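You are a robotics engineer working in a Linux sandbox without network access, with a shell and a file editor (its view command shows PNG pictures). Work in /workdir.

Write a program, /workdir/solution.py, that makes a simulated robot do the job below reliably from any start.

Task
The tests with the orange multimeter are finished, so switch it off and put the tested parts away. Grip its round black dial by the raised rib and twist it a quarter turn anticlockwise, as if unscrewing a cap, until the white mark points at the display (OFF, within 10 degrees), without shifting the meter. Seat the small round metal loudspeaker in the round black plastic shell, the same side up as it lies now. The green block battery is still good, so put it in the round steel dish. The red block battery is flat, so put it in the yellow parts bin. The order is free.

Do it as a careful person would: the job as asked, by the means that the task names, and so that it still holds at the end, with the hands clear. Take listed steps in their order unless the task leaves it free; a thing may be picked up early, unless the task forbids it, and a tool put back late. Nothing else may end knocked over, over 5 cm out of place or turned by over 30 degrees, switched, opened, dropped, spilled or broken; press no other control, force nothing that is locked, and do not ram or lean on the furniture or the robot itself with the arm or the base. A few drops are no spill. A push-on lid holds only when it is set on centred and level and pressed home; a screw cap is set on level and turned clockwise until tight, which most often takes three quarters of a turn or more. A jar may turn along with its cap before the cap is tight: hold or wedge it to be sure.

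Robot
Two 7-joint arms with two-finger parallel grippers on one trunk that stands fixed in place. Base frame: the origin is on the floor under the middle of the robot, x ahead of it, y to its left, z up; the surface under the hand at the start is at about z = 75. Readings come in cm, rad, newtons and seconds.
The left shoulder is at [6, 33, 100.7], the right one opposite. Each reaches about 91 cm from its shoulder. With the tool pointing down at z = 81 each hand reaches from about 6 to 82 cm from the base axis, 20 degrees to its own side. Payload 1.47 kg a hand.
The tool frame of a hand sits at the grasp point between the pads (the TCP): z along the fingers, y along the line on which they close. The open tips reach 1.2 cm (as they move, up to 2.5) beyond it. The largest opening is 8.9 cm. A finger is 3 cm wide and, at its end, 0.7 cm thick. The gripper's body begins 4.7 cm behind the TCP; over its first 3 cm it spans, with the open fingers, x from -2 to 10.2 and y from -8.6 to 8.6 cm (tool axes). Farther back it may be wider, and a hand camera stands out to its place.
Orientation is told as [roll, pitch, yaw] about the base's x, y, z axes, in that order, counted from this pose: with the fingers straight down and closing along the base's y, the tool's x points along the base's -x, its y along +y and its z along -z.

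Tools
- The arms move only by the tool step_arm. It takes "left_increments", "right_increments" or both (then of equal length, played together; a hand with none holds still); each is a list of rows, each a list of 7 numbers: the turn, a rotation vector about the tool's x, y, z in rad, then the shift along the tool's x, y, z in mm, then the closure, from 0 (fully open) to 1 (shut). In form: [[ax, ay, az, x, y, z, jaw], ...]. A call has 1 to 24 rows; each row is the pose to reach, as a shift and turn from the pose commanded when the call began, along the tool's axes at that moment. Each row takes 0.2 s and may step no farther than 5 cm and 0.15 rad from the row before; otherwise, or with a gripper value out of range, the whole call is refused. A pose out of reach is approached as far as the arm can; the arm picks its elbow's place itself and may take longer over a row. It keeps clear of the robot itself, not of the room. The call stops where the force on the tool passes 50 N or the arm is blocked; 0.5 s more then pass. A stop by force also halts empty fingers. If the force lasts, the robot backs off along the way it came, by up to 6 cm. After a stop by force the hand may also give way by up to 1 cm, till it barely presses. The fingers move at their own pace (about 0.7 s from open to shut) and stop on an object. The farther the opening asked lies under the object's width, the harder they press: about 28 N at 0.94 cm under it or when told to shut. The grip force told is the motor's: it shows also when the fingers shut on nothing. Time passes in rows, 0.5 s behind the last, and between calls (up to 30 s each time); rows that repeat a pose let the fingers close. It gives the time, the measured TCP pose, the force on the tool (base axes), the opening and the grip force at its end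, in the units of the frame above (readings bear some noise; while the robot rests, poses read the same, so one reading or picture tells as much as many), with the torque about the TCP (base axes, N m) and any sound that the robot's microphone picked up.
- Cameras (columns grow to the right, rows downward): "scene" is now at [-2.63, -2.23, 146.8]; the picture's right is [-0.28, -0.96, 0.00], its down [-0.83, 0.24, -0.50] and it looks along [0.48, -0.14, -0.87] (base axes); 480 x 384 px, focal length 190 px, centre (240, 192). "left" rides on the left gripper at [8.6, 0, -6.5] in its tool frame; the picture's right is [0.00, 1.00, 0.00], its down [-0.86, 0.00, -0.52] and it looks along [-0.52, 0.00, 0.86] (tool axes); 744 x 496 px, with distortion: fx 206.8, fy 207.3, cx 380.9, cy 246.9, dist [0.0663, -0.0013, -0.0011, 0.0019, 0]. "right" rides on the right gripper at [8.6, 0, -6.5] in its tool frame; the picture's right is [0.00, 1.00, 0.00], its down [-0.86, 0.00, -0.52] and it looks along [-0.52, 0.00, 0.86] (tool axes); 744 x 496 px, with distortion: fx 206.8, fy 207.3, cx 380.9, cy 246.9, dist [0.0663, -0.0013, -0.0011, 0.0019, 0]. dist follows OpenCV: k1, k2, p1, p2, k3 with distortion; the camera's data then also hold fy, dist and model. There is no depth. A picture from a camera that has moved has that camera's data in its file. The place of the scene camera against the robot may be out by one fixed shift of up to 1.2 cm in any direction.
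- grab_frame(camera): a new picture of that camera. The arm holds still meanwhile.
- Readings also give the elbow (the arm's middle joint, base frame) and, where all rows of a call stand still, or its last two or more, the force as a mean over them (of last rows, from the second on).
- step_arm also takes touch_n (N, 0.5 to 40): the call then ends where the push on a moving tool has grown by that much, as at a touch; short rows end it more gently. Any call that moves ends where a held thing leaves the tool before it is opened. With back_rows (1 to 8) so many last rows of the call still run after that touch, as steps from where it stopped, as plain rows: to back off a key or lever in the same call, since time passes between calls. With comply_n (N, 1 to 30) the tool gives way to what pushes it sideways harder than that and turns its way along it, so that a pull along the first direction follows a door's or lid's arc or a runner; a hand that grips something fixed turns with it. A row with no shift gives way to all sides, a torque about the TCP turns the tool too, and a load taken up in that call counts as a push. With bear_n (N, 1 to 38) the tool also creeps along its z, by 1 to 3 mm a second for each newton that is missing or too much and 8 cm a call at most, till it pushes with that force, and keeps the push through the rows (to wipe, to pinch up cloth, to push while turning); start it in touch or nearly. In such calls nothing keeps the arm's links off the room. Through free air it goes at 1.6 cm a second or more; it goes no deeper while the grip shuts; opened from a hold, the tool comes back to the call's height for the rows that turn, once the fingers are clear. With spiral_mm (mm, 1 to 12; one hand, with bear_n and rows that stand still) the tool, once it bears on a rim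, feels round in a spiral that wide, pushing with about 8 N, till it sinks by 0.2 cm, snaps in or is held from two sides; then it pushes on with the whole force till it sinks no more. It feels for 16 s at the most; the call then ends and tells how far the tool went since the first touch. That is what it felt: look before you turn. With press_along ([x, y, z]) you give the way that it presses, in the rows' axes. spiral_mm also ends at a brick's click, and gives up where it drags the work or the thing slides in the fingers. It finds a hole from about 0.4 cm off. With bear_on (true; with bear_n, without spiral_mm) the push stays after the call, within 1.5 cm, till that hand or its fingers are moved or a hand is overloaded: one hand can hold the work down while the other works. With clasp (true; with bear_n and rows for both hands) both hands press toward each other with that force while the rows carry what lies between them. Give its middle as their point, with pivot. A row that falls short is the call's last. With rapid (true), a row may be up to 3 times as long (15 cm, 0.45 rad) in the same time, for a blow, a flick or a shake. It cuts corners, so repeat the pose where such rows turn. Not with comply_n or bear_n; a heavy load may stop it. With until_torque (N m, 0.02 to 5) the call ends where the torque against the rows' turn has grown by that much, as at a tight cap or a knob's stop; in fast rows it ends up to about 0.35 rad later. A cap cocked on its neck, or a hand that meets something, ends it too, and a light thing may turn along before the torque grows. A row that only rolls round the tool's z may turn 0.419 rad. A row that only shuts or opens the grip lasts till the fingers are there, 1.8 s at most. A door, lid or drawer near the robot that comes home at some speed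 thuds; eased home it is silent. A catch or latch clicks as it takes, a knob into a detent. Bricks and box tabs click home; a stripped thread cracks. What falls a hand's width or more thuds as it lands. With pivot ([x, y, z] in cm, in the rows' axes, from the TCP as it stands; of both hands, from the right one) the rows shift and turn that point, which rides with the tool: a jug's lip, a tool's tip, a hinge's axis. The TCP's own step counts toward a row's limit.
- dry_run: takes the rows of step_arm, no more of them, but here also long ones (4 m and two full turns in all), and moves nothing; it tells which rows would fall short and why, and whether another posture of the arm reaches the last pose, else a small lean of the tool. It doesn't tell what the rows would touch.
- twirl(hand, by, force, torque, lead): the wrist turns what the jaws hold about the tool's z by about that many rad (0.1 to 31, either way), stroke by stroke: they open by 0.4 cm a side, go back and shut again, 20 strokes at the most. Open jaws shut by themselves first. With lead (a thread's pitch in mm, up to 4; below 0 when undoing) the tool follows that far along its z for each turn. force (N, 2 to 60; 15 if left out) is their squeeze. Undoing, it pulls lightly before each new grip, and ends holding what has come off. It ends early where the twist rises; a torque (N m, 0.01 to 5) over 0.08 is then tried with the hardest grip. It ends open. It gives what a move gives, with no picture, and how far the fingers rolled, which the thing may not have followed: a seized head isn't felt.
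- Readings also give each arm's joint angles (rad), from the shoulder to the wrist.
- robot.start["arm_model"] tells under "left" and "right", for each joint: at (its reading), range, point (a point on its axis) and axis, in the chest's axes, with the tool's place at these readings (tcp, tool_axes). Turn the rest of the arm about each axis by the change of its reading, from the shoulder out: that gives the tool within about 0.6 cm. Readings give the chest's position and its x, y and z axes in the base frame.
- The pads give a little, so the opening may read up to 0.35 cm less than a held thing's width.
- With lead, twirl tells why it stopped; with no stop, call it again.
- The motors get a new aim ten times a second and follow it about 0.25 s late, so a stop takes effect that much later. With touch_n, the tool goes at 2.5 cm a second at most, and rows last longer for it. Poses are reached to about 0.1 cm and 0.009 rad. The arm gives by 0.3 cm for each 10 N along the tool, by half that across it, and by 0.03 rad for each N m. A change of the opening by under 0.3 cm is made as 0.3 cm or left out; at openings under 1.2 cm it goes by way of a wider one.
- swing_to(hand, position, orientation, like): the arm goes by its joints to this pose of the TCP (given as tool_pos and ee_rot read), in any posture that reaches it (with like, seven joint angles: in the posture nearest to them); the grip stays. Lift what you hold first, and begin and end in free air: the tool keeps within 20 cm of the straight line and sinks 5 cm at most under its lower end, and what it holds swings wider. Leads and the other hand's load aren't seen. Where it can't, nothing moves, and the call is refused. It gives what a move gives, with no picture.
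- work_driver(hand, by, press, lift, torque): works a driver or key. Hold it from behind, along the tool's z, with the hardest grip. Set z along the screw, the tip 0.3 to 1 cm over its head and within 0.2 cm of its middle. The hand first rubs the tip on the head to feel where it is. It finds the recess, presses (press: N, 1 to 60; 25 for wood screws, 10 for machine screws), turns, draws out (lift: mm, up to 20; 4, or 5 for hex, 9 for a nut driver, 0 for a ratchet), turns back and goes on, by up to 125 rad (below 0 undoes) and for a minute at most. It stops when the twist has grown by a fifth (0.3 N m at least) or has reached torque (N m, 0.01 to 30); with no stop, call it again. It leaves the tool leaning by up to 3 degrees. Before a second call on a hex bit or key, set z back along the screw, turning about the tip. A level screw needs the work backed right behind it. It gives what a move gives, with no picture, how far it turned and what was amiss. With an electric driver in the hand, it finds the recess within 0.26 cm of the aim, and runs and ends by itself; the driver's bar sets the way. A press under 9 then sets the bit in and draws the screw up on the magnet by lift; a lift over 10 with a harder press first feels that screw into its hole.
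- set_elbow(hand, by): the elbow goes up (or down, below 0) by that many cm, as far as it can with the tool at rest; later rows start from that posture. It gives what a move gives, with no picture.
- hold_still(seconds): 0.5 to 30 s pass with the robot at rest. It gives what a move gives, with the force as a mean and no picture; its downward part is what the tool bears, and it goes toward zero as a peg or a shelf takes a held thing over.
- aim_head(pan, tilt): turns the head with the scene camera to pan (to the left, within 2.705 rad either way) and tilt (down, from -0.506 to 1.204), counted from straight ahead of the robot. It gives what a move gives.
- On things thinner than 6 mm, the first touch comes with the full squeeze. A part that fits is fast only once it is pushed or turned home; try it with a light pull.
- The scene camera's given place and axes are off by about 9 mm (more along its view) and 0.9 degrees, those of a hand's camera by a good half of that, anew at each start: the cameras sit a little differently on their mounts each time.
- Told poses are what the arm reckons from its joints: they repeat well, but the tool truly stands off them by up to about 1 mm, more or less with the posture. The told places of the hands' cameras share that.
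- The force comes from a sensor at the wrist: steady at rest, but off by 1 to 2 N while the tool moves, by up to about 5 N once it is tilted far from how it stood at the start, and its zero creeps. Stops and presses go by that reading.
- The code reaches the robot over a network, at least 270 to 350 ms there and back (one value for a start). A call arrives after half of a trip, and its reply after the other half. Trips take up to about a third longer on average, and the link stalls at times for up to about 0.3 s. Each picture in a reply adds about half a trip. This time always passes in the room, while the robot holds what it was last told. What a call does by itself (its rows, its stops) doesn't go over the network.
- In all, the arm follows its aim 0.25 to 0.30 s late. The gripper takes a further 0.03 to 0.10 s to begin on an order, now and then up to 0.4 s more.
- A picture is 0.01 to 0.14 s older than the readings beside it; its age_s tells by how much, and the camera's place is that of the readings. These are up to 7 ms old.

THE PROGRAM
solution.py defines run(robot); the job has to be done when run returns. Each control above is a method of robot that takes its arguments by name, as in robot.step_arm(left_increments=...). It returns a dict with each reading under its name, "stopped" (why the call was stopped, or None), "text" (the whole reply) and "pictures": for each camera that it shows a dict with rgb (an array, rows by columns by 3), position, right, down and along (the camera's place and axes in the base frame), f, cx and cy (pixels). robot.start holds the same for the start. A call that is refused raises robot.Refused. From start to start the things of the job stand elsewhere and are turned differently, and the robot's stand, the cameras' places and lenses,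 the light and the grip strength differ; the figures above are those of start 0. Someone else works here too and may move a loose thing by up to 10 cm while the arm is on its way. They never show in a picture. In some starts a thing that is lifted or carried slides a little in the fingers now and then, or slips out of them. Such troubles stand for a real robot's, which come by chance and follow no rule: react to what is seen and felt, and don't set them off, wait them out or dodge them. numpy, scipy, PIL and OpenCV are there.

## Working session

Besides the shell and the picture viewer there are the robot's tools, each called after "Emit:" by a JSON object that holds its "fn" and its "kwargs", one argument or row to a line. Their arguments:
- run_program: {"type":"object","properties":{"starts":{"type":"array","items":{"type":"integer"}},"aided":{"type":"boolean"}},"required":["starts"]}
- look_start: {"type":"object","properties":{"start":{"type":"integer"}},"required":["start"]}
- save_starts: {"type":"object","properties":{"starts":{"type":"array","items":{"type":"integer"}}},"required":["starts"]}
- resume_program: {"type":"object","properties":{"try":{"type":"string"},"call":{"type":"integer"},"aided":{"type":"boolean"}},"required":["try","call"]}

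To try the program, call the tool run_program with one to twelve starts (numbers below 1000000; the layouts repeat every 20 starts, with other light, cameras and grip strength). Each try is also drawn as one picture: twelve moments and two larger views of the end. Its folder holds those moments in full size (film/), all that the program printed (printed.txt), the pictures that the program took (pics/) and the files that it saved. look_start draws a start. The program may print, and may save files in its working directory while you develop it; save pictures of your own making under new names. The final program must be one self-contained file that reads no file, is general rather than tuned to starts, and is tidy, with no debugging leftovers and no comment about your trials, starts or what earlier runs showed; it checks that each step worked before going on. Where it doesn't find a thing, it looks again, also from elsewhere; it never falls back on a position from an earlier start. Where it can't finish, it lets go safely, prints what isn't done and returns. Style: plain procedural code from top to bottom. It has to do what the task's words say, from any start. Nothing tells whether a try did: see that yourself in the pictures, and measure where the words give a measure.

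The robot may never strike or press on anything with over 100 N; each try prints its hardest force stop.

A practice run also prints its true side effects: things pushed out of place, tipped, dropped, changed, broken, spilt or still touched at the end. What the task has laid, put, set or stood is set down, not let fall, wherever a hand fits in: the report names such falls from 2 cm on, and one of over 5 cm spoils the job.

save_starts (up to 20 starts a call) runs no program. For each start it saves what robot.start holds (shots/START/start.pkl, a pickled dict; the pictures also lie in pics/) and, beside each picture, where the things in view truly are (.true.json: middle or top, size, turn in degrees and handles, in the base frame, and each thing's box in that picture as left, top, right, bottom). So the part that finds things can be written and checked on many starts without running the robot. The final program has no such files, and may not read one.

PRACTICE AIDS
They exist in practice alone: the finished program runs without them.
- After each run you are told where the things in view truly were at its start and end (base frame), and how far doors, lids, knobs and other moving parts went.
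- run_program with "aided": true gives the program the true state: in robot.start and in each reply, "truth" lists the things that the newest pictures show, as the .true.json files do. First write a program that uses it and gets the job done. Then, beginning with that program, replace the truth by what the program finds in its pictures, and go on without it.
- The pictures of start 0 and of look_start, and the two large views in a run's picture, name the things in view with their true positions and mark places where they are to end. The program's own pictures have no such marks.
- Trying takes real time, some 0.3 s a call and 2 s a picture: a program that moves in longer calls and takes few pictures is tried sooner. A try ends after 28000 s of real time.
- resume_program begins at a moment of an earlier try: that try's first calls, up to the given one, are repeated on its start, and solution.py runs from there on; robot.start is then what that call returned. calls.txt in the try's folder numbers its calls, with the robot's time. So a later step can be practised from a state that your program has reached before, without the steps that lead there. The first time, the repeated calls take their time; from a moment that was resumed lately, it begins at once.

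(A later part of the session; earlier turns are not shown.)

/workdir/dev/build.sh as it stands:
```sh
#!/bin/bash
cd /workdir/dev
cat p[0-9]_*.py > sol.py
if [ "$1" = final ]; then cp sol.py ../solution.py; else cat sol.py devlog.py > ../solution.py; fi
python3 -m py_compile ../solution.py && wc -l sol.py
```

```bash
cd /workdir/dev && cat p6_job.py devlog.py lg.sh
```

```text
# ---------------------------------------------------------------- the dial

def inspect_dial(robot):
    """The directions in which the dial's mark and the display lie from the middle of the dial."""
    for turn in 0, 1.5, -1.5:
        view = locate(robot, "left", "dial", middle_yaw("left") + turn)
        directions = read_dial(view, places["dial"][:2])
        if directions is not None:
            return directions
    raise Trouble("the dial could not be read")


def twist_dial(robot, mark, by):
    """Grips the rib and turns it, pressing down so that the meter stays put on the bench."""
    hand, opening = "left", RIB_WIDTH + 1.3
    yaws = yaw_choices(hand, mark, np.pi)
    yaw = yaws[np.abs(yaws + by / 2 - middle_yaw(hand)).argmin()]
    grip = upright(at_height(places["dial"], DIAL_DISC + fingertip(opening)), yaw)
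    set_jaws(robot, hand, opening)
    travel(robot, hand, raised(grip, 5.0))
    settle(robot, hand, raised(grip, 5.0))
    expected = places["dial"][:2]
    if sight("dial", [look(robot, hand)], expected, 12) and np.linalg.norm(places["dial"][:2] - expected) > 0.5:
        raise Trouble("the meter has been moved")
    travel_down = move(robot, hand, raised(grip, 1.2), 0.5, touch_n=4)
    if not travel_down:
        settle(robot, hand, raised(grip, 1.2))
        move(robot, hand, raised(grip, -0.5), 0.15, touch_n=2)
    if abs(state[hand]["pose"][2] - grip[2]) > 0.35:
        raise Trouble("the fingers did not come down beside the rib")
    grip[2] = state[hand]["pose"][2] + 0.1
    move(robot, hand, grip)
    if abs(set_jaws(robot, hand, 0) - RIB_WIDTH) > 0.4:
        raise Trouble("the fingers did not close on the rib")
    shares = np.concatenate([np.zeros(5), np.linspace(0, 1, 18)[1:], np.ones(2)])
    follow(robot, hand, state[hand]["pose"] + np.outer(shares, [0, 0, 0, 0, 0, by]), bear_n=15)
    set_jaws(robot, hand, opening)
    rise(robot, hand, TRAVEL)


def switch_off(robot):
    """Tells whether the dial stands at OFF; if it does not, turns it there."""
    mark, display = inspect_dial(robot)
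    if abs(wrapped(display - mark)) < np.radians(5):
        return True
    twist_dial(robot, mark, wrapped(display - mark))
    return False


# ---------------------------------------------------------------- the parts

def finger_pose(spot, angles, opening, tip_height, floor):
    """The pose with these angles whose fingertips stand around a spot, tip_height above its floor or just clear of it."""
    axes = axes_of(np.array([0, 0, 0, *angles]))
    dip = 1.55 * abs(axes[2, 0]) + (opening / 2 + 0.7) * abs(axes[2, 1])
    between_pads = at_height(spot, floor + max(tip_height, dip + 0.3) - 0.5 * axes[2, 2])
    return np.append(between_pads - (fingertip(opening) - 0.5) * axes[:, 2], angles)


def plan_grip(robot, name):
    """The pose and the width of the best grip on a part. The hand leans away from whatever stands close by."""
    hand, place = "right", places[name]
    floor, pitches = floor_at(place), np.radians([0, 7, -7, 13, -13, 19, -19, 25, -25, 31, -31])
    if name == "speaker":
        ways = [(MAGNET_WIDTH, yaw_choices(hand, 0, np.pi / 12), [0], [0], 0)]
    else:
        ways = [(BATTERY_WIDTH, yaw_choices(hand, place[2], np.pi), np.radians([0, 6, -6, 12, -12]), [0, 0.8, -0.8], 0)]
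        for skew in np.radians([0, 12, -12, 24, -24]):      # end to end, if need be over the corners
            ways.append((BATTERY_LENGTH * np.cos(skew) + BATTERY_WIDTH * abs(np.sin(skew)),
                         yaw_choices(hand, place[2] + np.pi / 2 + skew, np.pi), [0], [0, 0.5, -0.5],
                         (0.9 if name == "red" else 0.3) + 3.5 * abs(skew)))
    poses, widths, costs = [], [], []
    for width, yaws, rolls, shifts, cost in ways:
        options = np.array(list(itertools.product(rolls, pitches, yaws, shifts)))
        batch = np.array([finger_pose(place[:2] + shift * unit(angles[2]), angles, width + SPARE_OPENING,
                                      0.8 if name == "speaker" else 0.45, floor) for *angles, shift in options])
        room = clearance(batch, hand_points(width + SPARE_OPENING), [name, "shell" if floor == SHELL_SEAT else None])
        cost += np.abs(options) @ [5, 1.5, 0, 0.6] + 4 * options[:, 1] ** 2 - 3 * np.minimum(room, 1.0)
        for tried in state["tried"]:
            cost += 1.5 * (np.linalg.norm(batch[:, :2] - tried[:2], axis=1) < 2) * (np.abs(np.sin(batch[:, 5] - tried[5])) < 0.5)
        poses.extend(batch)
        widths.extend([width] * len(batch))
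        costs.extend(np.where(room > 0.1, cost, np.inf))
    best = best_pose(robot, hand, np.array(poses), np.array(costs))
    return poses[best], widths[best]


def underside(name):
    """Points around the foot of a part where it lies."""
    place = places[name]
    if name == "speaker":
        offsets = SPEAKER_RADIUS * unit(np.arange(12) * np.pi / 6)
    else:
        offsets = [along * BATTERY_LENGTH * unit(place[2]) + across * BATTERY_WIDTH * unit(place[2] + np.pi / 2)
                   for along in (-0.5, 0, 0.5) for across in (-0.5, 0.5)]
    return np.array([at_height(place[:2] + offset, floor_at(place)) for offset in offsets])


def pick_up(robot, name):
    """Grips a part, after a last look from just above it, and notes how it sits in the hand."""
    hand = "right"
    grip, width = plan_grip(robot, name)
    set_jaws(robot, hand, width + SPARE_OPENING)
    travel(robot, hand, raised(grip, 6.0))
    planned_for = places[name]
    if not sight(name, [look(robot, hand)], planned_for[:2], 12):
        print("The last look did not show", WORDS[name])
    change = places[name] - planned_for
    if np.linalg.norm(change[:2]) > (0.5 if name == "speaker" else 1.6) or abs(np.sin(change[2])) > 0.3:
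        raise Trouble(WORDS[name] + " has been moved")
    places[name] = planned_for
    state["tried"].append(grip)
    touched = move(robot, hand, raised(grip, 2.0), 0.5, touch_n=4)
    if not touched:
        settle(robot, hand, raised(grip, 2.0))
        touched = move(robot, hand, grip, 0.2, touch_n=2.5)
    if state[hand]["pose"][2] - grip[2] > 0.85:
        raise Trouble("the fingers met something before they were around " + WORDS[name])
    if touched:
        grip = raised(grip, state[hand]["pose"][2] + 0.12 - grip[2])
    settle(robot, hand, grip)
    closed_to = set_jaws(robot, hand, 0)
    if min(abs(closed_to - side) for side in ([width] if name == "speaker" else [width, BATTERY_THICKNESS, BATTERY_LENGTH])) > 0.4:
        set_jaws(robot, hand, width + SPARE_OPENING)
        raise Trouble("the fingers did not close properly on " + WORDS[name])
    pose = state[hand]["pose"]
    state[hand]["load"], state["grip"] = name, pose
    state["underside"] = (underside(name) - pose[:3]) @ axes_of(pose)
    state["tried"].clear()
    rise(robot, hand, pose[2] + 3)


def plan_release(robot, spot):
    """The pose at which the part in the hand rests on a spot. Only the loudspeaker keeps the lean of its grip."""
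    hand, name, within = "right", state["right"]["load"], container_at(spot)
    if within == "bin":
        yaws, shift = yaw_choices(hand, places["bin"][2], np.pi), 2.6
    else:
        yaws, shift = yaw_choices(hand, state[hand]["pose"][5], np.pi / 12), 0
    poses = np.array([[0, 0, 0, 0, state["grip"][4] if name == "speaker" else 0, yaw] for yaw in yaws])
    foot = state["underside"] @ axes_of(poses).transpose(0, 2, 1)
    poses[:, :2] = spot + shift * unit(yaws) - (0 if within == "bin" else foot[..., :2].mean(1))
    poses[:, 2] = TABLE + floor_at(spot) - foot[..., 2].min(1)
    shape = hand_points(state["reply"][hand + "_opening"] + RELEASE_OPENING)
    room = clearance(poses, shape, [name, "shell" if within == "shell" else None])
    return poses[best_pose(robot, hand, poses, np.where(room > 0.1, -np.minimum(room, 2.0), np.inf))]


def set_down(robot, spot):
    """Lowers the part in the hand onto a spot until it is felt to rest there, and lets go."""
    hand, name = "right", state["right"]["load"]
    rest = plan_release(robot, spot)
    travel(robot, hand, raised(rest, 2.5))
    settle(robot, hand, raised(rest, 2.5))
    if name == "speaker":
        look(robot, hand)
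    if not holding(hand):
        raise Trouble(WORDS[name] + " has slipped out of the hand")
    if not move(robot, hand, raised(rest, -1.0), 0.15, touch_n=2.5):
        raise Trouble("nothing was felt under " + WORDS[name])
    set_jaws(robot, hand, state["reply"][hand + "_opening"] + RELEASE_OPENING)
    state[hand]["load"] = None
    places[name][:2] = (state[hand]["pose"][:3] + axes_of(state[hand]["pose"]) @ state["underside"].mean(0))[:2]
    rise(robot, hand, TRAVEL)


def at_home(robot, name):
    """Looks at a part from above and tells whether it lies where it belongs."""
    home = HOMES[name]
    view = locate(robot, "right", name)
    if home == "bin":
        if edge_distance(home, places[name]) < 8:
            locate(robot, "right", home)
        return edge_distance(home, places[name]) < -1
    if not sight(home, [view], places[name][:2], 8):
        return False
    if name == "speaker":
        sight(name, [view], places[name][:2], 1)
    return np.linalg.norm(places[name][:2] - places[home][:2]) < (0.2 if name == "speaker" else DISH_FLOOR_RADIUS)


def put_away(robot, name):
    """Tells whether a part is where it belongs; if it is not, takes it there."""
    hand, home = "right", HOMES[name]
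    if not state[hand]["load"]:
        for needed in home, "bin":
            if needed not in places:
                locate(robot, hand, needed)
        if at_home(robot, name):
            return True
        pick_up(robot, name)
    if name == "red" and state["reply"][hand + "_opening"] > 3.5:
        # Held end to end, the battery makes the hand too wide for the bin.
        set_down(robot, free_spot(robot, hand))
    else:
        locate(robot, hand, home, None if home == "bin" else plan_release(robot, places[home][:2])[5])
        set_down(robot, places[home][:2])
    return False


# ---------------------------------------------------------------- the job

def recover(robot, hand):
    """Backs the hand straight up out of trouble. It keeps a part that it still holds."""
    load = state[hand]["load"]
    if load and not holding(hand):
        places[load][:2] = state[hand]["pose"][:2]
        state[hand]["load"] = None
    elif not load and state[hand]["opening"] == 0:
        set_jaws(robot, hand, state["reply"][hand + "_opening"] + RELEASE_OPENING)
    rise(robot, hand, state[hand]["pose"][2] + 3 if state[hand]["load"] else TRAVEL)


def safely(step, *arguments):
    """The result of a step, or None if it ran into trouble."""
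    try:
        return step(*arguments) or False
    except (Trouble, arguments[0].Refused) as trouble:
        print("Trouble:", trouble)
        return None


def work_at(robot, hand, step, *arguments):
    """Repeats a step until it finds its work done, and tells whether it did. The hand ends empty and clear."""
    for _ in range(10):
        result = safely(step, robot, *arguments)
        if result:
            return True
        if result is None:
            safely(recover, robot, hand)
    for _ in range(3):
        if state[hand]["load"] and safely(lambda robot: set_down(robot, free_spot(robot, hand)), robot) is None:
            safely(recover, robot, hand)
    return False


def prepare_right(robot):
    """Calibrates the right hand's camera and finds the bin, which every move has to keep clear of."""
    if not state["right"]["mount"].any():
        survey(robot, "right")
    trim_camera(robot, "right", "shell")
    locate(robot, "right", "bin")
    return True


def run(robot):
    places.clear()
    state["tried"] = []
    for hand in "left", "right":
        state[hand] = {"pose": np.zeros(6), "opening": FULL_OPENING, "load": None, "surveys": 0, "mount": np.zeros(6), "tint": 1.0,
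                       "wrist_sense": np.sign(robot.start["arm_model"][hand]["axis"][6][2])}
    note(robot.start)

    switched_off = work_at(robot, "left", switch_off)
    safely(travel, robot, "left", upright((36, 34, TABLE + 26), middle_yaw("left")))

    work_at(robot, "right", prepare_right)
    done = {}
    for _ in range(2):      # the second round checks that nothing has been disturbed since
        for name in HOMES:
            done[name] = work_at(robot, "right", put_away, name)
    safely(rise, robot, "right", TABLE + 26)

    if not switched_off:
        print("Not done: the multimeter is not switched off.")
    for name, home in HOMES.items():
        if not done[name]:
            print(f"Not done: {WORDS[name]} is not in {WORDS[home]}.")
    if switched_off and all(done.values()):
        print("The multimeter is off and the parts are put away.")


# ================================================================ development logging
import pickle as _pickle, time as _time
_LF = open("log.txt", "w"); _VIEWS = []; _ARM = []; _PRINTED = []; _TRUTH = {}
_SHORT = {"spare loudspeaker": "speaker", "round speaker shell": "shell", "green nine volt battery": "green", "red nine volt battery": "red",
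          "screw dish": "dish", "parts bin": "bin", "multimeter dial": "dial"}
def _log(*a): print(*a, file=_LF, flush=True)
def _r(a, n=2): return np.round(np.array(a, float), n).tolist()
def print(*a, file=None, flush=False, _p=print):
    if file is None: _p("PRINT", *a, file=_LF, flush=True); _PRINTED.append(1); len(_PRINTED) < 7 and _p(*[str(x)[:70] for x in a])
    else: _p(*a, file=file, flush=flush)
class _Robot:
    def __init__(self, robot): self.robot, self.start, self.Refused, self.n = robot, robot.start, robot.Refused, 0
    def __getattr__(self, method):
        def call(**k):
            self.n += 1
            r = getattr(self.robot, method)(**k)
            changes = []
            for t in r.get("truth") or []:
                n = _SHORT.get(t["name"])
                if n:
                    v = [*(t.get("centre") or t.get("top")), t.get("yaw", t.get("now")), t.get("tilt", 0)]
                    if _TRUTH.get(n) != v: changes.append(f"{n}={v}")
                    _TRUTH[n] = v
            if "t" in r and "right_elbow" in r: _ARM.append((self.n, r["right_tool_pos"], r["right_ee_rot"], r["right_elbow"], r["right_joint angles"], state["right"]["load"] if "right" in state else None, dict(_TRUTH), r["right_opening"], r["t"]))
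            if method == "step_arm":
                h = "left" if "left_increments" in k else "right"
                heard = [l for l in r["text"].split("\n") if "heard" in l]
                _log(self.n, "t", r["t"], h[0], len(k[h + "_increments"]), {a: b for a, b in k.items() if "incr" not in a} or "", r[h + "_tool_pos"], r[h + "_ee_rot"],
                     "op", r[h + "_opening"], "F", r[h + "_force"], "E%.0f" % r[h + "_elbow"][2], "STOP " + r["stopped"][-60:] if r["stopped"] else "", *heard, *changes)
            elif method == "dry_run":
                if "every row is in reach" not in r["text"]: _log(self.n, "dry", {a: b for a, b in r.items() if a not in ("text", "truth")})
            else:
                _log(self.n, method, k, *changes)
                h = k.get("camera")
                if h in ("left", "right"):
                    _VIEWS.append(dict(n=self.n, cam=h, pic={a: b for a, b in r["pictures"][h].items() if a != "rgb"}, pose=state[h]["pose"].copy(), opening=state["reply"][h + "_opening"],
                                       mount=state[h]["mount"].copy(), truth=dict(_TRUTH), places={a: b.copy() for a, b in places.items()}, load=state[h]["load"], tag=list(_STACK), sights=[],
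                                       tint=state[h]["tint"], underside=state.get("underside"), grip=state.get("grip")))
            return r
        return call
_STACK = []
def _wrap(name):
    f = globals()[name]
    def g(*a, **k):
        _STACK.append(name + ":" + ",".join(x for x in a if isinstance(x, str) and x not in ("left", "right")))
        try: r = f(*a, **k)
        finally: _STACK.pop()
        if name == "sight":
            p, t = places.get(a[0]), _TRUTH.get(a[0])
            e = "" if not r or t is None else ("err", _r(p[:2] - t[:2]), round(float(np.degrees((p[2] - np.radians(t[3] + 90 * (a[0] == "bin")) + np.pi / 2) % np.pi - np.pi / 2)), 1) if a[0] in ("red", "green", "bin") else "")
            _log("   SIGHT", a[0], len(a[1]), _r(p) if r else None, *e)
            _VIEWS[-1]["sights"].append((a[0], len(a[1]), np.array(a[2]), a[3], p.copy() if r else None))
        elif name == "read_dial": _log("   DIAL", r and _r(np.degrees(wrapped(np.array(r))), 1))
        elif name in ("calibrate", "plan_release", "free_spot", "measure_speaker"): _log("  ", name.upper(), None if r is None else _r(r, 3))
        elif name == "plan_grip": _log("   GRIP", a[1], _r(r[0]), r[1])
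        elif name == "trim_camera": _log("   TRIM", _r(state["right"]["mount"], 3))
        elif name in ("at_home", "switch_off"): _log("  ", name.upper(), *a[1:], r)
        return r
    globals()[name] = g
for _n in "sight read_dial calibrate plan_release plan_grip free_spot trim_camera at_home switch_off survey locate pick_up set_down twist_dial measure_speaker".split():
    if _n in globals(): _wrap(_n)
_run = run
def run(robot):
    try: _run(_Robot(robot))
    finally: _pickle.dump(_VIEWS, open("views.pkl", "wb")); _pickle.dump(_ARM, open("arm.pkl", "wb")); _log("END", _TRUTH)
#!/bin/bash
# compact view of a log: lg.sh dir [first-call last-call]
awk -v a=${2:-0} -v b=${3:-99999} '/^[0-9]+ /{n=$1} n>=a && n<=b' /workdir/runs/$1/log.txt | sed -e "s/STOP ose now lies on the row's line, as far along as the tool got/TOUCH/" -e "s/{'camera': '[a-z]*'}//" -e "s/{'touch_n': \([0-9.]*\)}/T\1/" -e 's/, /,/g' | cut -c1-${W:-170}
```

```bash
cd /workdir/dev && ./build.sh && ls /workdir/runs
```

```text
1038 sol.py
002_start0
003_start0
004_start0
004_start1
004_start2
004_start3
005_start0
006_start0
007_start0
008_start0
008_start3
009_start0
009_start12
009_start2
009_start4
009_start8
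```

Emit:
{"fn": "run_program", "kwargs": {
  "starts": [12,2,4,6,10,15],
  "aided": true
}}

```text
start 12: the program ran to its end; ended at 263 s after 157 calls; force stops 0; side effects: none; picture: runs/010_start12/film.png
truly, at the start (base frame, cm): multimeter dial middle [34.5, 30.0, 78.4], turned to 90.0 degrees (shut 0.0, open 90.0); spare loudspeaker middle [56.4, -24.7, 75.9], turned -106.0 degrees; round speaker shell middle [51.0, -4.0, 75.8], turned -90.0 degrees; green nine volt battery middle [30.9, -35.4, 75.8], turned 126.0 degrees; screw dish top [38.0, -12.0, 76.4], turned -90.0 degrees; red nine volt battery middle [43.3, -27.3, 75.8], turned 45.0 degrees; scrap box top [48.0, -39.0, 75.4], turned -90.0 degrees; parts bin middle [48.0, -39.0, 81.2], turned -90.0 degrees; red probe middle [43.5, 4.5, 75.7], turned 8.0 degrees; black probe middle [45.0, 8.0, 75.7], turned 8.0 degrees; steel parts dish middle [38.0, -12.0, 77.1], turned -90.0 degrees; small motor middle [47.7, 14.6, 76.0], turned -122.0 degrees; charging cable middle [62.4, -7.0, 75.2]; charging plug middle [59.2, 9.0, 75.3], turned 10.0 degrees; cut mains lead middle [45.0, 15.2, 75.4]; phone charger middle [67.0, -0.4, 77.1], turned -70.0 degrees
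truly, at the end (base frame, cm): multimeter dial middle [34.7, 30.1, 78.4], turned to 0.1 degrees (shut 0.0, open 90.0); spare loudspeaker middle [50.8, -4.0, 76.8], turned -106.0 degrees; round speaker shell middle [50.9, -4.0, 75.8], turned -90.0 degrees; green nine volt battery middle [37.6, -12.3, 77.2], turned 77.0 degrees; screw dish top [38.0, -12.0, 76.4], turned -90.0 degrees; red nine volt battery middle [44.4, -38.8, 76.2], turned 1.0 degrees; scrap box top [48.0, -39.0, 75.4], turned -90.0 degrees; parts bin middle [48.0, -39.0, 81.3], turned -90.0 degrees; meter hold button middle [39.7, 30.1, 78.3], slid to -0.0 (shut 0.0, open 0.2); black lead plug middle [30.2, 25.0, 79.0], turned -53.0 degrees; red lead plug middle [31.3, 23.5, 79.0], turned -53.0 degrees; multimeter middle [35.6, 30.8, 77.0], turned -53.0 degrees; power jack middle [38.1, 22.7, 75.4], turned -110.0 degrees; charging port board middle [42.7, 24.5, 75.2], turned -108.0 degrees; roll of clear tape middle [34.9, 19.2, 75.9], turned -90.0 degrees; blue screwdriver middle [46.3, 42.9, 75.9], turned 174.0 degrees
truly, parts that move: multimeter dial turns from 0 (shut) to 90 (open) degrees: 90 at the start, -1.3 to 90 on the way, 0.1 at the end; meter hold button slides from 0 (shut) to 2 (open) mm: -0 at the start, -0 to -0 on the way, -0 at the end; speaker key slides from 0 (shut) to 2 (open) mm: -0 at the start, -0 to -0 on the way, -0 at the end; small spray bottle trigger turns from 0 (shut) to 20 (open) degrees: -0 at the start, -0 to -0 on the way, -0 at the end
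The multimeter is off and the parts are put away.

start 2: the program ran to its end; ended at 279 s after 159 calls; force stops 0; side effects: none; picture: runs/010_start2/film.png
truly, at the start (base frame, cm): multimeter dial middle [29.5, 20.0, 78.4], turned to 90.0 degrees (shut 0.0, open 90.0); spare loudspeaker middle [55.0, -32.2, 75.9], turned -102.0 degrees; round speaker shell middle [46.0, -14.0, 75.8], turned -90.0 degrees; green nine volt battery middle [36.5, -37.3, 75.8], turned -144.0 degrees; screw dish top [33.4, -23.7, 76.4], turned -95.0 degrees; red nine volt battery middle [46.8, -25.8, 75.8], turned -93.0 degrees; scrap box top [43.0, -49.0, 75.4], turned -90.0 degrees; black probe middle [40.0, -2.0, 75.7], turned 8.0 degrees; red probe middle [38.5, -5.5, 75.7], turned 8.0 degrees; small motor middle [42.7, 4.6, 76.0], turned -122.0 degrees; charging plug middle [54.2, -1.0, 75.3], turned 10.0 degrees; cut mains lead middle [40.0, 5.2, 75.4]; phone charger middle [62.0, -10.4, 77.1], turned -70.0 degrees; glue gun cord middle [46.8, 11.2, 75.7]; charging cable middle [57.4, -17.0, 75.2]; red test lead middle [26.2, -0.6, 75.7]
truly, at the end (base frame, cm): multimeter dial middle [29.6, 20.1, 78.4], turned to 0.0 degrees (shut 0.0, open 90.0); spare loudspeaker middle [46.0, -13.9, 76.8], turned -97.0 degrees; round speaker shell middle [46.0, -13.9, 75.8], turned -90.0 degrees; green nine volt battery middle [33.3, -24.1, 77.2], turned 141.0 degrees; screw dish top [33.4, -23.7, 76.4], turned -95.0 degrees; red nine volt battery middle [39.9, -49.0, 76.2], turned -180.0 degrees; scrap box top [43.0, -49.0, 75.4], turned -90.0 degrees; parts bin middle [43.0, -49.0, 81.3], turned -90.0 degrees; meter hold button middle [34.6,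 20.0, 78.3], slid to -0.0 (shut 0.0, open 0.2); ribbon cable middle [45.0, 42.3, 76.9], its own corners [[42.0, 44.7, 76.2], [42.0, 40.1, 76.2], [46.5, 40.0, 78.8], [46.6, 44.6, 78.8]], 47% lying open; blue screwdriver middle [41.3, 32.9, 75.9], turned 174.0 degrees; telephone base middle [39.1, 44.9, 76.7], turned -91.0 degrees; multimeter middle [30.5, 20.8, 77.0], turned -53.0 degrees; telephone cover middle [52.2, 44.7, 77.9], turned -91.0 degrees; glue gun middle [49.2, 20.0, 76.5], turned -68.0 degrees; black lead plug middle [25.1, 14.9, 79.0], turned -53.0 degrees
truly, parts that move: multimeter dial turns from 0 (shut) to 90 (open) degrees: 90 at the start, -1 to 90 on the way, 0 at the end; meter hold button slides from 0 (shut) to 2 (open) mm: -0 at the start, -0 to -0 on the way, -0 at the end; glue gun trigger slides from 0 (shut) to 11 (open) mm: -0 at the start, -0 to -0 on the way, -0 at the end; pause key slides from 0 (shut) to 2 (open) mm: -0 at the start, -0 to -0 on the way, -0 at the end; flash key slides from 0 (shut) to 2 (open) mm: -0 at the start, -0 to -0 on the way, -0 at the end; store key slides from 0 (shut) to 2 (open) mm: -0 at the start, -0 to -0 on the way, -0 at the end; memory three key slides from 0 (shut) to 2 (open) mm: -0 at the start, -0 to -0 on the way, -0 at the end; speaker key slides from 0 (shut) to 2 (open) mm: -0 at the start, -0 to -0 on the way, -0 at the end
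The multimeter is off and the parts are put away.

start 4: the program ran to its end; ended at 257 s after 155 calls; force stops 0; side effects: none; picture: runs/010_start4/film.png
truly, at the start (base frame, cm): multimeter dial middle [34.5, 30.0, 78.4], turned to 90.0 degrees (shut 0.0, open 90.0); spare loudspeaker middle [51.6, -17.9, 75.9], turned -165.0 degrees; round speaker shell middle [51.0, -4.0, 75.8], turned -90.0 degrees; green nine volt battery middle [55.3, -26.2, 75.8], turned 179.0 degrees; screw dish top [38.0, -12.0, 76.4], turned -90.0 degrees; red nine volt battery middle [48.1, -24.3, 75.8], turned -11.0 degrees; scrap box top [48.0, -39.0, 75.4], turned -90.0 degrees; parts bin middle [48.0, -39.0, 81.2], turned -90.0 degrees; red probe middle [43.5, 4.5, 75.7], turned 8.0 degrees; black probe middle [45.0, 8.0, 75.7], turned 8.0 degrees; red test lead middle [31.2, 9.4, 75.7]; black test lead middle [32.3, 14.3, 75.9]; red lead plug middle [31.1, 23.5, 79.0], turned -53.0 degrees; small motor middle [47.7, 14.6, 76.0], turned -122.0 degrees; cut mains lead middle [45.0, 15.2, 75.4]; small spray bottle trigger middle [77.0, -41.9, 93.0], turned to -0.0 degrees (shut 0.0, open 20.0)
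truly, at the end (base frame, cm): multimeter dial middle [34.5, 30.0, 78.4], turned to 0.1 degrees (shut 0.0, open 90.0); spare loudspeaker middle [50.9, -4.0, 76.8], turned -165.0 degrees; round speaker shell middle [51.0, -4.0, 75.8], turned -90.0 degrees; green nine volt battery middle [37.8, -11.7, 77.2], turned -180.0 degrees; screw dish top [38.0, -12.0, 76.4], turned -90.0 degrees; red nine volt battery middle [45.3, -39.1, 76.2], turned 0.0 degrees; scrap box top [48.0, -39.0, 75.4], turned -90.0 degrees; parts bin middle [48.0, -39.0, 81.3], turned -90.0 degrees; meter hold button middle [39.6, 29.9, 78.3], slid to -0.0 (shut 0.0, open 0.2); black lead plug middle [30.0, 24.9, 79.0], turned -53.0 degrees; multimeter middle [35.5, 30.7, 77.0], turned -53.0 degrees; red lead plug middle [31.1, 23.5, 79.0], turned -53.0 degrees; power jack middle [38.1, 22.7, 75.4], turned -110.0 degrees; charging port board middle [42.7, 24.5, 75.2], turned -108.0 degrees; roll of clear tape middle [34.9, 19.2, 75.9], turned -90.0 degrees; blue screwdriver middle [46.3, 42.9, 75.9], turned 174.0 degrees
truly, parts that move: multimeter dial turns from 0 (shut) to 90 (open) degrees: 90 at the start, -1.1 to 90 on the way, 0.1 at the end; small spray bottle trigger turns from 0 (shut) to 20 (open) degrees: -0 at the start, -0 to -0 on the way, -0 at the end; meter hold button slides from 0 (shut) to 2 (open) mm: -0 at the start, -0 to -0 on the way, -0 at the end; speaker key slides from 0 (shut) to 2 (open) mm: -0 at the start, -0 to -0 on the way, -0 at the end
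The multimeter is off and the parts are put away.

start 6: the program ran to its end; ended at 271 s after 159 calls; force stops 0; side effects: none; picture: runs/010_start6/film.png
truly, at the start (base frame, cm): multimeter dial middle [34.5, 25.0, 78.4], turned to 90.0 degrees (shut 0.0, open 90.0); spare loudspeaker middle [58.9, -30.8, 75.9], turned -83.0 degrees; round speaker shell middle [52.4, -14.3, 75.8], turned -89.0 degrees; green nine volt battery middle [42.4, -35.3, 75.8], turned 44.0 degrees; screw dish top [35.6, -17.7, 76.4], turned 176.0 degrees; red nine volt battery middle [49.4, -7.1, 75.8], turned -35.0 degrees; scrap box top [44.8, -48.3, 75.4], turned 92.0 degrees; parts bin middle [44.8, -48.3, 81.2], turned 92.0 degrees; black probe middle [45.0, 3.0, 75.7], turned 8.0 degrees; red probe middle [43.5, -0.5, 75.7], turned 8.0 degrees; red test lead middle [31.2, 4.4, 75.7]; black test lead middle [32.3, 9.3, 75.9]; red lead plug middle [31.1, 18.5, 79.0], turned -53.0 degrees; small motor middle [47.7, 9.6, 76.0], turned -122.0 degrees; cut mains lead middle [45.0, 10.2, 75.4]; roll of clear tape middle [34.9, 14.2, 75.9], turned -90.0 degrees
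truly, at the end (base frame, cm): multimeter dial middle [34.5, 25.0, 78.4], turned to 0.2 degrees (shut 0.0, open 90.0); spare loudspeaker middle [52.5, -14.4, 76.8], turned -83.0 degrees; round speaker shell middle [52.5, -14.3, 75.8], turned -89.0 degrees; green nine volt battery middle [35.5, -18.0, 77.2], turned 44.0 degrees; screw dish top [35.6, -17.7, 76.4], turned 177.0 degrees; red nine volt battery middle [42.5, -48.2, 76.2], turned 2.0 degrees; scrap box top [44.8, -48.3, 75.4], turned 92.0 degrees; parts bin middle [44.8, -48.3, 81.3], turned 92.0 degrees; meter hold button middle [39.5, 24.9, 78.3], slid to -0.0 (shut 0.0, open 0.2); multimeter middle [35.4, 25.7, 77.0], turned -53.0 degrees; black lead plug middle [29.9, 19.9, 79.0], turned -53.0 degrees; red lead plug middle [31.0, 18.5, 79.0], turned -53.0 degrees; blue screwdriver middle [46.3, 37.9, 75.9], turned 174.0 degrees; charging port board middle [42.7, 19.5, 75.2], turned -108.0 degrees; power jack middle [38.1, 17.7, 75.4], turned -110.0 degrees; ribbon cable middle [50.0, 47.3, 76.9], its own corners [[47.0, 49.7, 76.2], [47.0, 45.1, 76.2], [51.5, 45.0, 78.8], [51.6, 49.6, 78.8]], 47% lying open
truly, parts that move: multimeter dial turns from 0 (shut) to 90 (open) degrees: 90 at the start, -0.9 to 90 on the way, 0.2 at the end; meter hold button slides from 0 (shut) to 2 (open) mm: -0 at the start, -0 to -0 on the way, -0 at the end; glue gun trigger slides from 0 (shut) to 11 (open) mm: -0 at the start, -0 to -0 on the way, -0 at the end; speaker key slides from 0 (shut) to 2 (open) mm: -0 at the start, -0 to -0 on the way, -0 at the end; hash key slides from 0 (shut) to 2 (open) mm: -0 at the start, -0 to -0 on the way, -0 at the end; redial key slides from 0 (shut) to 2 (open) mm: -0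 at the start, -0 to -0 on the way, -0 at the end; zero key slides from 0 (shut) to 2 (open) mm: -0 at the start, -0 to -0 on the way, -0 at the end; small spray bottle trigger turns from 0 (shut) to 20 (open) degrees: -0 at the start, -0 to -0 on the way, -0 at the end
The multimeter is off and the parts are put away.

start 10: the program ran to its end; ended at 269 s after 157 calls; force stops 0; side effects: none; picture: runs/010_start10/film.png
truly, at the start (base frame, cm): multimeter dial middle [39.5, 25.0, 78.4], turned to 90.0 degrees (shut 0.0, open 90.0); spare loudspeaker middle [56.7, -23.7, 75.9], turned -37.0 degrees; round speaker shell middle [56.8, -10.4, 75.8], turned 170.0 degrees; green nine volt battery middle [50.5, -33.8, 75.8], turned 133.0 degrees; screw dish top [40.6, -15.5, 76.4], turned 61.0 degrees; red nine volt battery middle [38.8, -29.7, 75.8], turned 128.0 degrees; scrap box top [53.6, -46.5, 75.4], turned 94.0 degrees; red probe middle [48.5, -0.5, 75.7], turned 8.0 degrees; black probe middle [50.0, 3.0, 75.7], turned 8.0 degrees; steel parts dish middle [40.6, -15.5, 77.1], turned 61.0 degrees; red test lead middle [36.2, 4.4, 75.7]; parts bin middle [53.6, -46.5, 81.2], turned 94.0 degrees; small motor middle [52.7, 9.6, 76.0], turned -122.0 degrees; cut mains lead middle [50.0, 10.2, 75.4]; black test lead middle [37.3, 9.3, 75.9]; roll of clear tape middle [40.0, 14.2, 75.9], turned -90.0 degrees
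truly, at the end (base frame, cm): multimeter dial middle [39.6, 25.1, 78.4], turned to -0.1 degrees (shut 0.0, open 90.0); spare loudspeaker middle [56.8, -10.4, 76.8], turned -37.0 degrees; round speaker shell middle [56.8, -10.4, 75.8], turned 170.0 degrees; green nine volt battery middle [40.4, -16.0, 77.2], turned 43.0 degrees; screw dish top [40.6, -15.5, 76.4], turned 61.0 degrees; red nine volt battery middle [51.0, -46.9, 76.2], turned -176.0 degrees; scrap box top [53.6, -46.5, 75.4], turned 94.0 degrees; parts bin middle [53.6, -46.5, 81.3], turned 94.0 degrees; black lead plug middle [35.1, 20.0, 79.0], turned -53.0 degrees; meter hold button middle [44.7, 25.0, 78.3], slid to -0.0 (shut 0.0, open 0.2); multimeter middle [40.6, 25.8, 77.0], turned -53.0 degrees; red lead plug middle [36.2, 18.5, 79.0], turned -53.0 degrees; power jack middle [43.1, 17.7, 75.4], turned -110.0 degrees; charging port board middle [47.7, 19.5, 75.2], turned -108.0 degrees; toothbrush middle [72.5, -38.0, 75.8], turned -82.0 degrees; roll of clear tape middle [40.0, 14.2, 75.9], turned -90.0 degrees
truly, parts that move: multimeter dial turns from 0 (shut) to 90 (open) degrees: 90 at the start, -0.9 to 90 on the way, -0.1 at the end; meter hold button slides from 0 (shut) to 2 (open) mm: -0 at the start, -0 to -0 on the way, -0 at the end; glue gun trigger slides from 0 (shut) to 11 (open) mm: -0 at the start, -0 to -0 on the way, -0 at the end; speaker key slides from 0 (shut) to 2 (open) mm: -0 at the start, -0 to -0 on the way, -0 at the end; hash key slides from 0 (shut) to 2 (open) mm: -0 at the start, -0 to -0 on the way, -0 at the end; redial key slides from 0 (shut) to 2 (open) mm: -0 at the start, -0 to -0 on the way, -0 at the end
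The multimeter is off and the parts are put away.

start 15: the program ran to its end; ended at 306 s after 180 calls; force stops 0; side effects: none; picture: runs/010_start15/film.png
truly, at the start (base frame, cm): multimeter dial middle [39.5, 25.0, 78.4], turned to 90.0 degrees (shut 0.0, open 90.0); spare loudspeaker middle [62.1, -29.2, 75.9], turned -178.0 degrees; round speaker shell middle [56.0, -9.0, 75.8], turned -90.0 degrees; green nine volt battery middle [35.6, -30.3, 75.8], turned 24.0 degrees; screw dish top [40.8, -15.9, 76.4], turned 72.0 degrees; red nine volt battery middle [45.5, -32.0, 75.8], turned 147.0 degrees; scrap box top [51.9, -46.7, 75.4], turned -105.0 degrees; parts bin middle [51.9, -46.7, 81.2], turned -105.0 degrees; black probe middle [50.0, 3.0, 75.7], turned 8.0 degrees; red probe middle [48.5, -0.5, 75.7], turned 8.0 degrees; small motor middle [52.7, 9.6, 76.0], turned -122.0 degrees; cut mains lead middle [50.0, 10.2, 75.4]; black test lead middle [37.3, 9.3, 75.9]; red test lead middle [36.2, 4.4, 75.7]; roll of clear tape middle [40.0, 14.2, 75.9], turned -90.0 degrees; red lead plug middle [36.1, 18.5, 79.0], turned -53.0 degrees
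truly, at the end (base frame, cm): multimeter dial middle [39.6, 25.1, 78.4], turned to 0.1 degrees (shut 0.0, open 90.0); spare loudspeaker middle [56.0, -8.9, 76.8], turned 178.0 degrees; round speaker shell middle [56.0, -8.9, 75.8], turned -90.0 degrees; green nine volt battery middle [41.0, -16.1, 77.2], turned 25.0 degrees; screw dish top [40.8, -15.9, 76.4], turned 72.0 degrees; red nine volt battery middle [49.0, -46.1, 76.2], turned 166.0 degrees; scrap box top [51.9, -46.7, 75.4], turned -105.0 degrees; parts bin middle [51.9, -46.7, 81.3], turned -105.0 degrees; black lead plug middle [35.1, 19.9, 79.0], turned -53.0 degrees; meter hold button middle [44.7, 25.0, 78.3], slid to -0.0 (shut 0.0, open 0.2); multimeter middle [40.6, 25.8, 77.0], turned -53.0 degrees; red lead plug middle [36.2, 18.5, 79.0], turned -53.0 degrees; power jack middle [43.1, 17.7, 75.4], turned -110.0 degrees; charging port board middle [47.7, 19.5, 75.2], turned -108.0 degrees; roll of clear tape middle [40.0, 14.2, 75.9], turned -90.0 degrees; blue screwdriver middle [51.3, 37.9, 75.9], turned 174.0 degrees
truly, parts that move: multimeter dial turns from 0 (shut) to 90 (open) degrees: 90 at the start, -1.2 to 90 on the way, 0.1 at the end; meter hold button slides from 0 (shut) to 2 (open) mm: -0 at the start, -0 to -0 on the way, -0 at the end; glue gun trigger slides from 0 (shut) to 11 (open) mm: -0 at the start, -0 to -0 on the way, -0 at the end; speaker key slides from 0 (shut) to 2 (open) mm: -0 at the start, -0 to -0 on the way, -0 at the end; hash key slides from 0 (shut) to 2 (open) mm: -0 at the start, -0 to -0 on the way, -0 at the end; redial key slides from 0 (shut) to 2 (open) mm: -0 at the start, -0 to -0 on the way, -0 at the end; small spray bottle trigger turns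 from 0 (shut) to 20 (open) degrees: -0 at the start, -0 to -0 on the way, -0 at the end
The multimeter is off and the parts are put away.
```

```bash
cd /workdir/dev && cat load.py; for s in 12 2 4 6 10 15; do echo == $s; grep -E "PRINT|dry|GRIP|RELEASE|FREE|heard" ../runs/010_start$s/log.txt | cut -c1-260; done
```

```text
import pickle, json, numpy as np, cv2, os, sys, glob
T=json.load(open('/workdir/dev/truth.json'))
def build():
    src=''.join(open(p).read() for p in sorted(glob.glob('/workdir/dev/p[0-9]_*.py')))
    open('/workdir/dev/sol.py','w').write(src)
    import importlib, sol; importlib.reload(sol); return sol
S=build()
def entries(d):
    L=pickle.load(open(d+'/views.pkl','rb'))
    files=[f for f in sorted(glob.glob(d+'/pics/*_left.png')+glob.glob(d+'/pics/*_right.png'),key=lambda f:int(os.path.basename(f).split('_')[0])) if not os.path.basename(f).startswith('000')]
    for e,f in zip(L,files): e['file']=f
    for e in L[:40]:
        if not e['mount'].any():
            later=[x['mount'] for x in L if x['cam']==e['cam'] and x['mount'].any()]
            e['mount1']=later[0] if later else e['mount']
    for c in 'left','right':
        E=[e for e in L if e['cam']==c]
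        if E and 'tint' in E[-1]: tint=E[-1]['tint']
        elif E:
            for e in E: e['tint']=1.0
            tint=S.bench_tint([view(e) for e in E[:4]])
        for e in E: e['tint']=tint
    return L
def view(e,mount=None):
    pic=dict(e['pic']); pic['rgb']=cv2.imread(e['file'])[...,::-1]
    S.places.clear(); S.places.update({a:b.copy() for a,b in e['places'].items()})
    return S.make_view(pic,e['pose'],e['opening'],e.get('mount1',e['mount']) if mount is None else mount,e['tint'])
def rundirs(*runs): return [d for r in runs for d in sorted(glob.glob(f'/workdir/runs/{r}_start*'),key=lambda d:int(d.split('start')[-1]))]
== 12
21 t 42.3 l 24 {'bear_n': 15} [34.69, 30.09, 80.99] [-0.007, 0.005, -2.475] op 0.9 F [-6.4, 1.3, 13.3] E130  heard: click, click, click dial=[34.7, 30.1, 78.4, -1.3, 0]
   GRIP speaker [56.28, -24.89, 78.19, 0.0, 0.0, 4.71] 2.7
   PLAN_RELEASE [50.966, -4.181, 79.586, 0.0, -0.003, 4.709]
   PLAN_RELEASE [51.059, -4.173, 79.586, 0.0, -0.003, 4.709]
   GRIP green [30.04, -34.42, 78.07, 0.0, -0.33, 5.27] 2.6
   PLAN_RELEASE [37.939, -11.636, 80.546, 0.0, 0.0, 4.753]
   PLAN_RELEASE [37.838, -11.633, 80.546, 0.0, 0.0, 4.485]
   GRIP red [44.18, -26.32, 78.13, 0.0, -0.44, 3.92] 2.6
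   PLAN_RELEASE [44.88, -39.009, 79.998, 0.0, 0.0, 3.145]
PRINT The multimeter is off and the parts are put away.
== 2
22 t 44.7 l 24 {'bear_n': 15} [29.6, 20.13, 80.81] [-0.003, 0.002, -2.482] op 0.88 F [-4.4, 7.4, 14.6] E130  heard: click, click, click dial=[29.6, 20.1, 78.4, -1.0, 0]
   GRIP speaker [55.02, -32.04, 78.19, 0.0, 0.0, 3.93] 2.7
   PLAN_RELEASE [45.981, -13.908, 79.425, 0.0, 0.005, 3.928]
   PLAN_RELEASE [46.0, -13.949, 79.425, 0.0, 0.005, 3.929]
   GRIP green [36.08, -36.39, 77.64, 0.0, -0.23, 5.33] 4.8
   PLAN_RELEASE [33.511, -23.22, 79.44, 0.0, 0.0, 4.285]
   PLAN_RELEASE [33.554, -23.655, 79.44, 0.0, 0.0, 4.024]
   GRIP red [46.86, -25.38, 77.85, 0.0, 0.0, 4.69] 2.6
   PLAN_RELEASE [40.235, -49.004, 78.252, 0.0, 0.0, 3.144]
PRINT The multimeter is off and the parts are put away.
== 4
21 t 42.0 l 24 {'bear_n': 15} [34.57, 29.98, 80.97] [0.0, 0.002, -2.485] op 0.88 F [-6.6, 0.8, 14.3] E130  heard: click, click, click dial=[34.5, 30.0, 78.4, -1.1, 0]
   GRIP speaker [51.54, -17.96, 78.19, 0.0, 0.0, 4.71] 2.7
   PLAN_RELEASE [50.848, -4.118, 79.079, 0.0, 0.004, 4.709]
   PLAN_RELEASE [50.883, -4.08, 79.079, 0.0, 0.004, 4.707]
   GRIP green [55.37, -26.1, 77.51, 0.0, -0.12, 4.71] 4.8
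   PLAN_RELEASE [38.007, -12.376, 79.132, 0.0, 0.0, 4.71]
   PLAN_RELEASE [37.807, -11.976, 79.132, 0.0, 0.0, 4.712]
   GRIP red [47.98, -24.19, 77.97, 0.1, 0.0, 2.96] 2.6
   PLAN_RELEASE [45.23, -39.088, 78.561, 0.0, 0.0, 3.142]
PRINT The multimeter is off and the parts are put away.
== 6
21 t 43.5 l 24 {'bear_n': 15} [34.54, 24.99, 80.95] [-0.009, 0.004, -2.485] op 0.88 F [-6.3, 5.5, 16.1] E130  heard: click, click, click dial=[34.5, 25.0, 78.4, -0.9, 0]
   GRIP speaker [59.06, -30.59, 78.19, 0.0, 0.0, 4.45] 2.7
   PLAN_RELEASE [52.521, -14.181, 79.435, 0.0, 0.002, 4.454]
   PLAN_RELEASE [52.532, -14.203, 79.435, 0.0, 0.002, 4.455]
   GRIP green [42.83, -34.86, 78.07, 0.0, -0.33, 3.91] 2.6
   PLAN_RELEASE [35.351, -17.836, 80.295, 0.0, 0.0, 3.907]
   PLAN_RELEASE [35.551, -18.036, 80.295, 0.0, 0.0, 3.907]
   GRIP red [49.45, -6.72, 77.85, 0.0, 0.0, 2.54] 2.6
   PLAN_RELEASE [42.289, -48.241, 78.244, 0.0, 0.0, 3.181]
PRINT The multimeter is off and the parts are put away.
== 10
22 t 44.5 l 24 {'bear_n': 15} [39.66, 25.09, 80.98] [0.002, 0.002, -2.487] op 0.87 F [-6.9, 2.1, 14.4] E130  heard: click, click, click dial=[39.6, 25.1, 78.4, -0.9, 0]
   GRIP speaker [56.56, -23.72, 78.19, 0.0, 0.0, 3.93] 2.7
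   PLAN_RELEASE [56.733, -10.412, 79.16, 0.0, -0.001, 3.925]
   PLAN_RELEASE [56.739, -10.447, 79.16, 0.0, -0.001, 3.922]
   GRIP green [50.18, -33.65, 77.99, 0.0, -0.23, 5.46] 2.6
   PLAN_RELEASE [40.216, -15.799, 79.965, 0.0, 0.0, 3.894]
   PLAN_RELEASE [40.416, -15.999, 79.965, 0.0, 0.0, 3.894]
   GRIP red [38.64, -29.55, 77.87, 0.0, 0.12, 2.23] 2.6
   PLAN_RELEASE [50.902, -46.837, 78.542, 0.0, 0.0, 3.219]
PRINT The multimeter is off and the parts are put away.
== 15
20 t 41.2 l 24 {'bear_n': 15} [39.62, 25.07, 80.97] [-0.005, 0.003, -2.485] op 0.88 F [-7.5, 2.1, 14.7] E130  heard: click, click, click dial=[39.6, 25.1, 78.4, -1.2, 0]
   GRIP speaker [61.99, -29.29, 78.19, 0.0, 0.0, 4.45] 2.7
   PLAN_RELEASE [55.91, -9.123, 79.138, 0.0, -0.005, 4.447]
   PLAN_RELEASE [55.927, -9.101, 79.138, 0.0, -0.005, 4.454]
   GRIP green [35.39, -30.45, 77.85, 0.0, 0.0, 3.57] 2.6
   PLAN_RELEASE [40.648, -15.967, 79.307, 0.0, 0.0, 3.571]
   PLAN_RELEASE [40.848, -16.167, 79.307, 0.0, 0.0, 3.571]
   GRIP red [45.69, -31.94, 77.64, 0.0, -0.23, 4.1] 4.8
   FREE_SPOT [50.15, -28.35]
   PLAN_RELEASE [49.971, -28.571, 77.994, 0.0, 0.0, 4.101]
   GRIP red [50.11, -28.63, 77.85, 0.0, 0.0, 2.52] 2.6
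   PLAN_RELEASE [49.083, -46.168, 78.271, 0.0, 0.0, 2.89]
PRINT The multimeter is off and the parts are put away.
```

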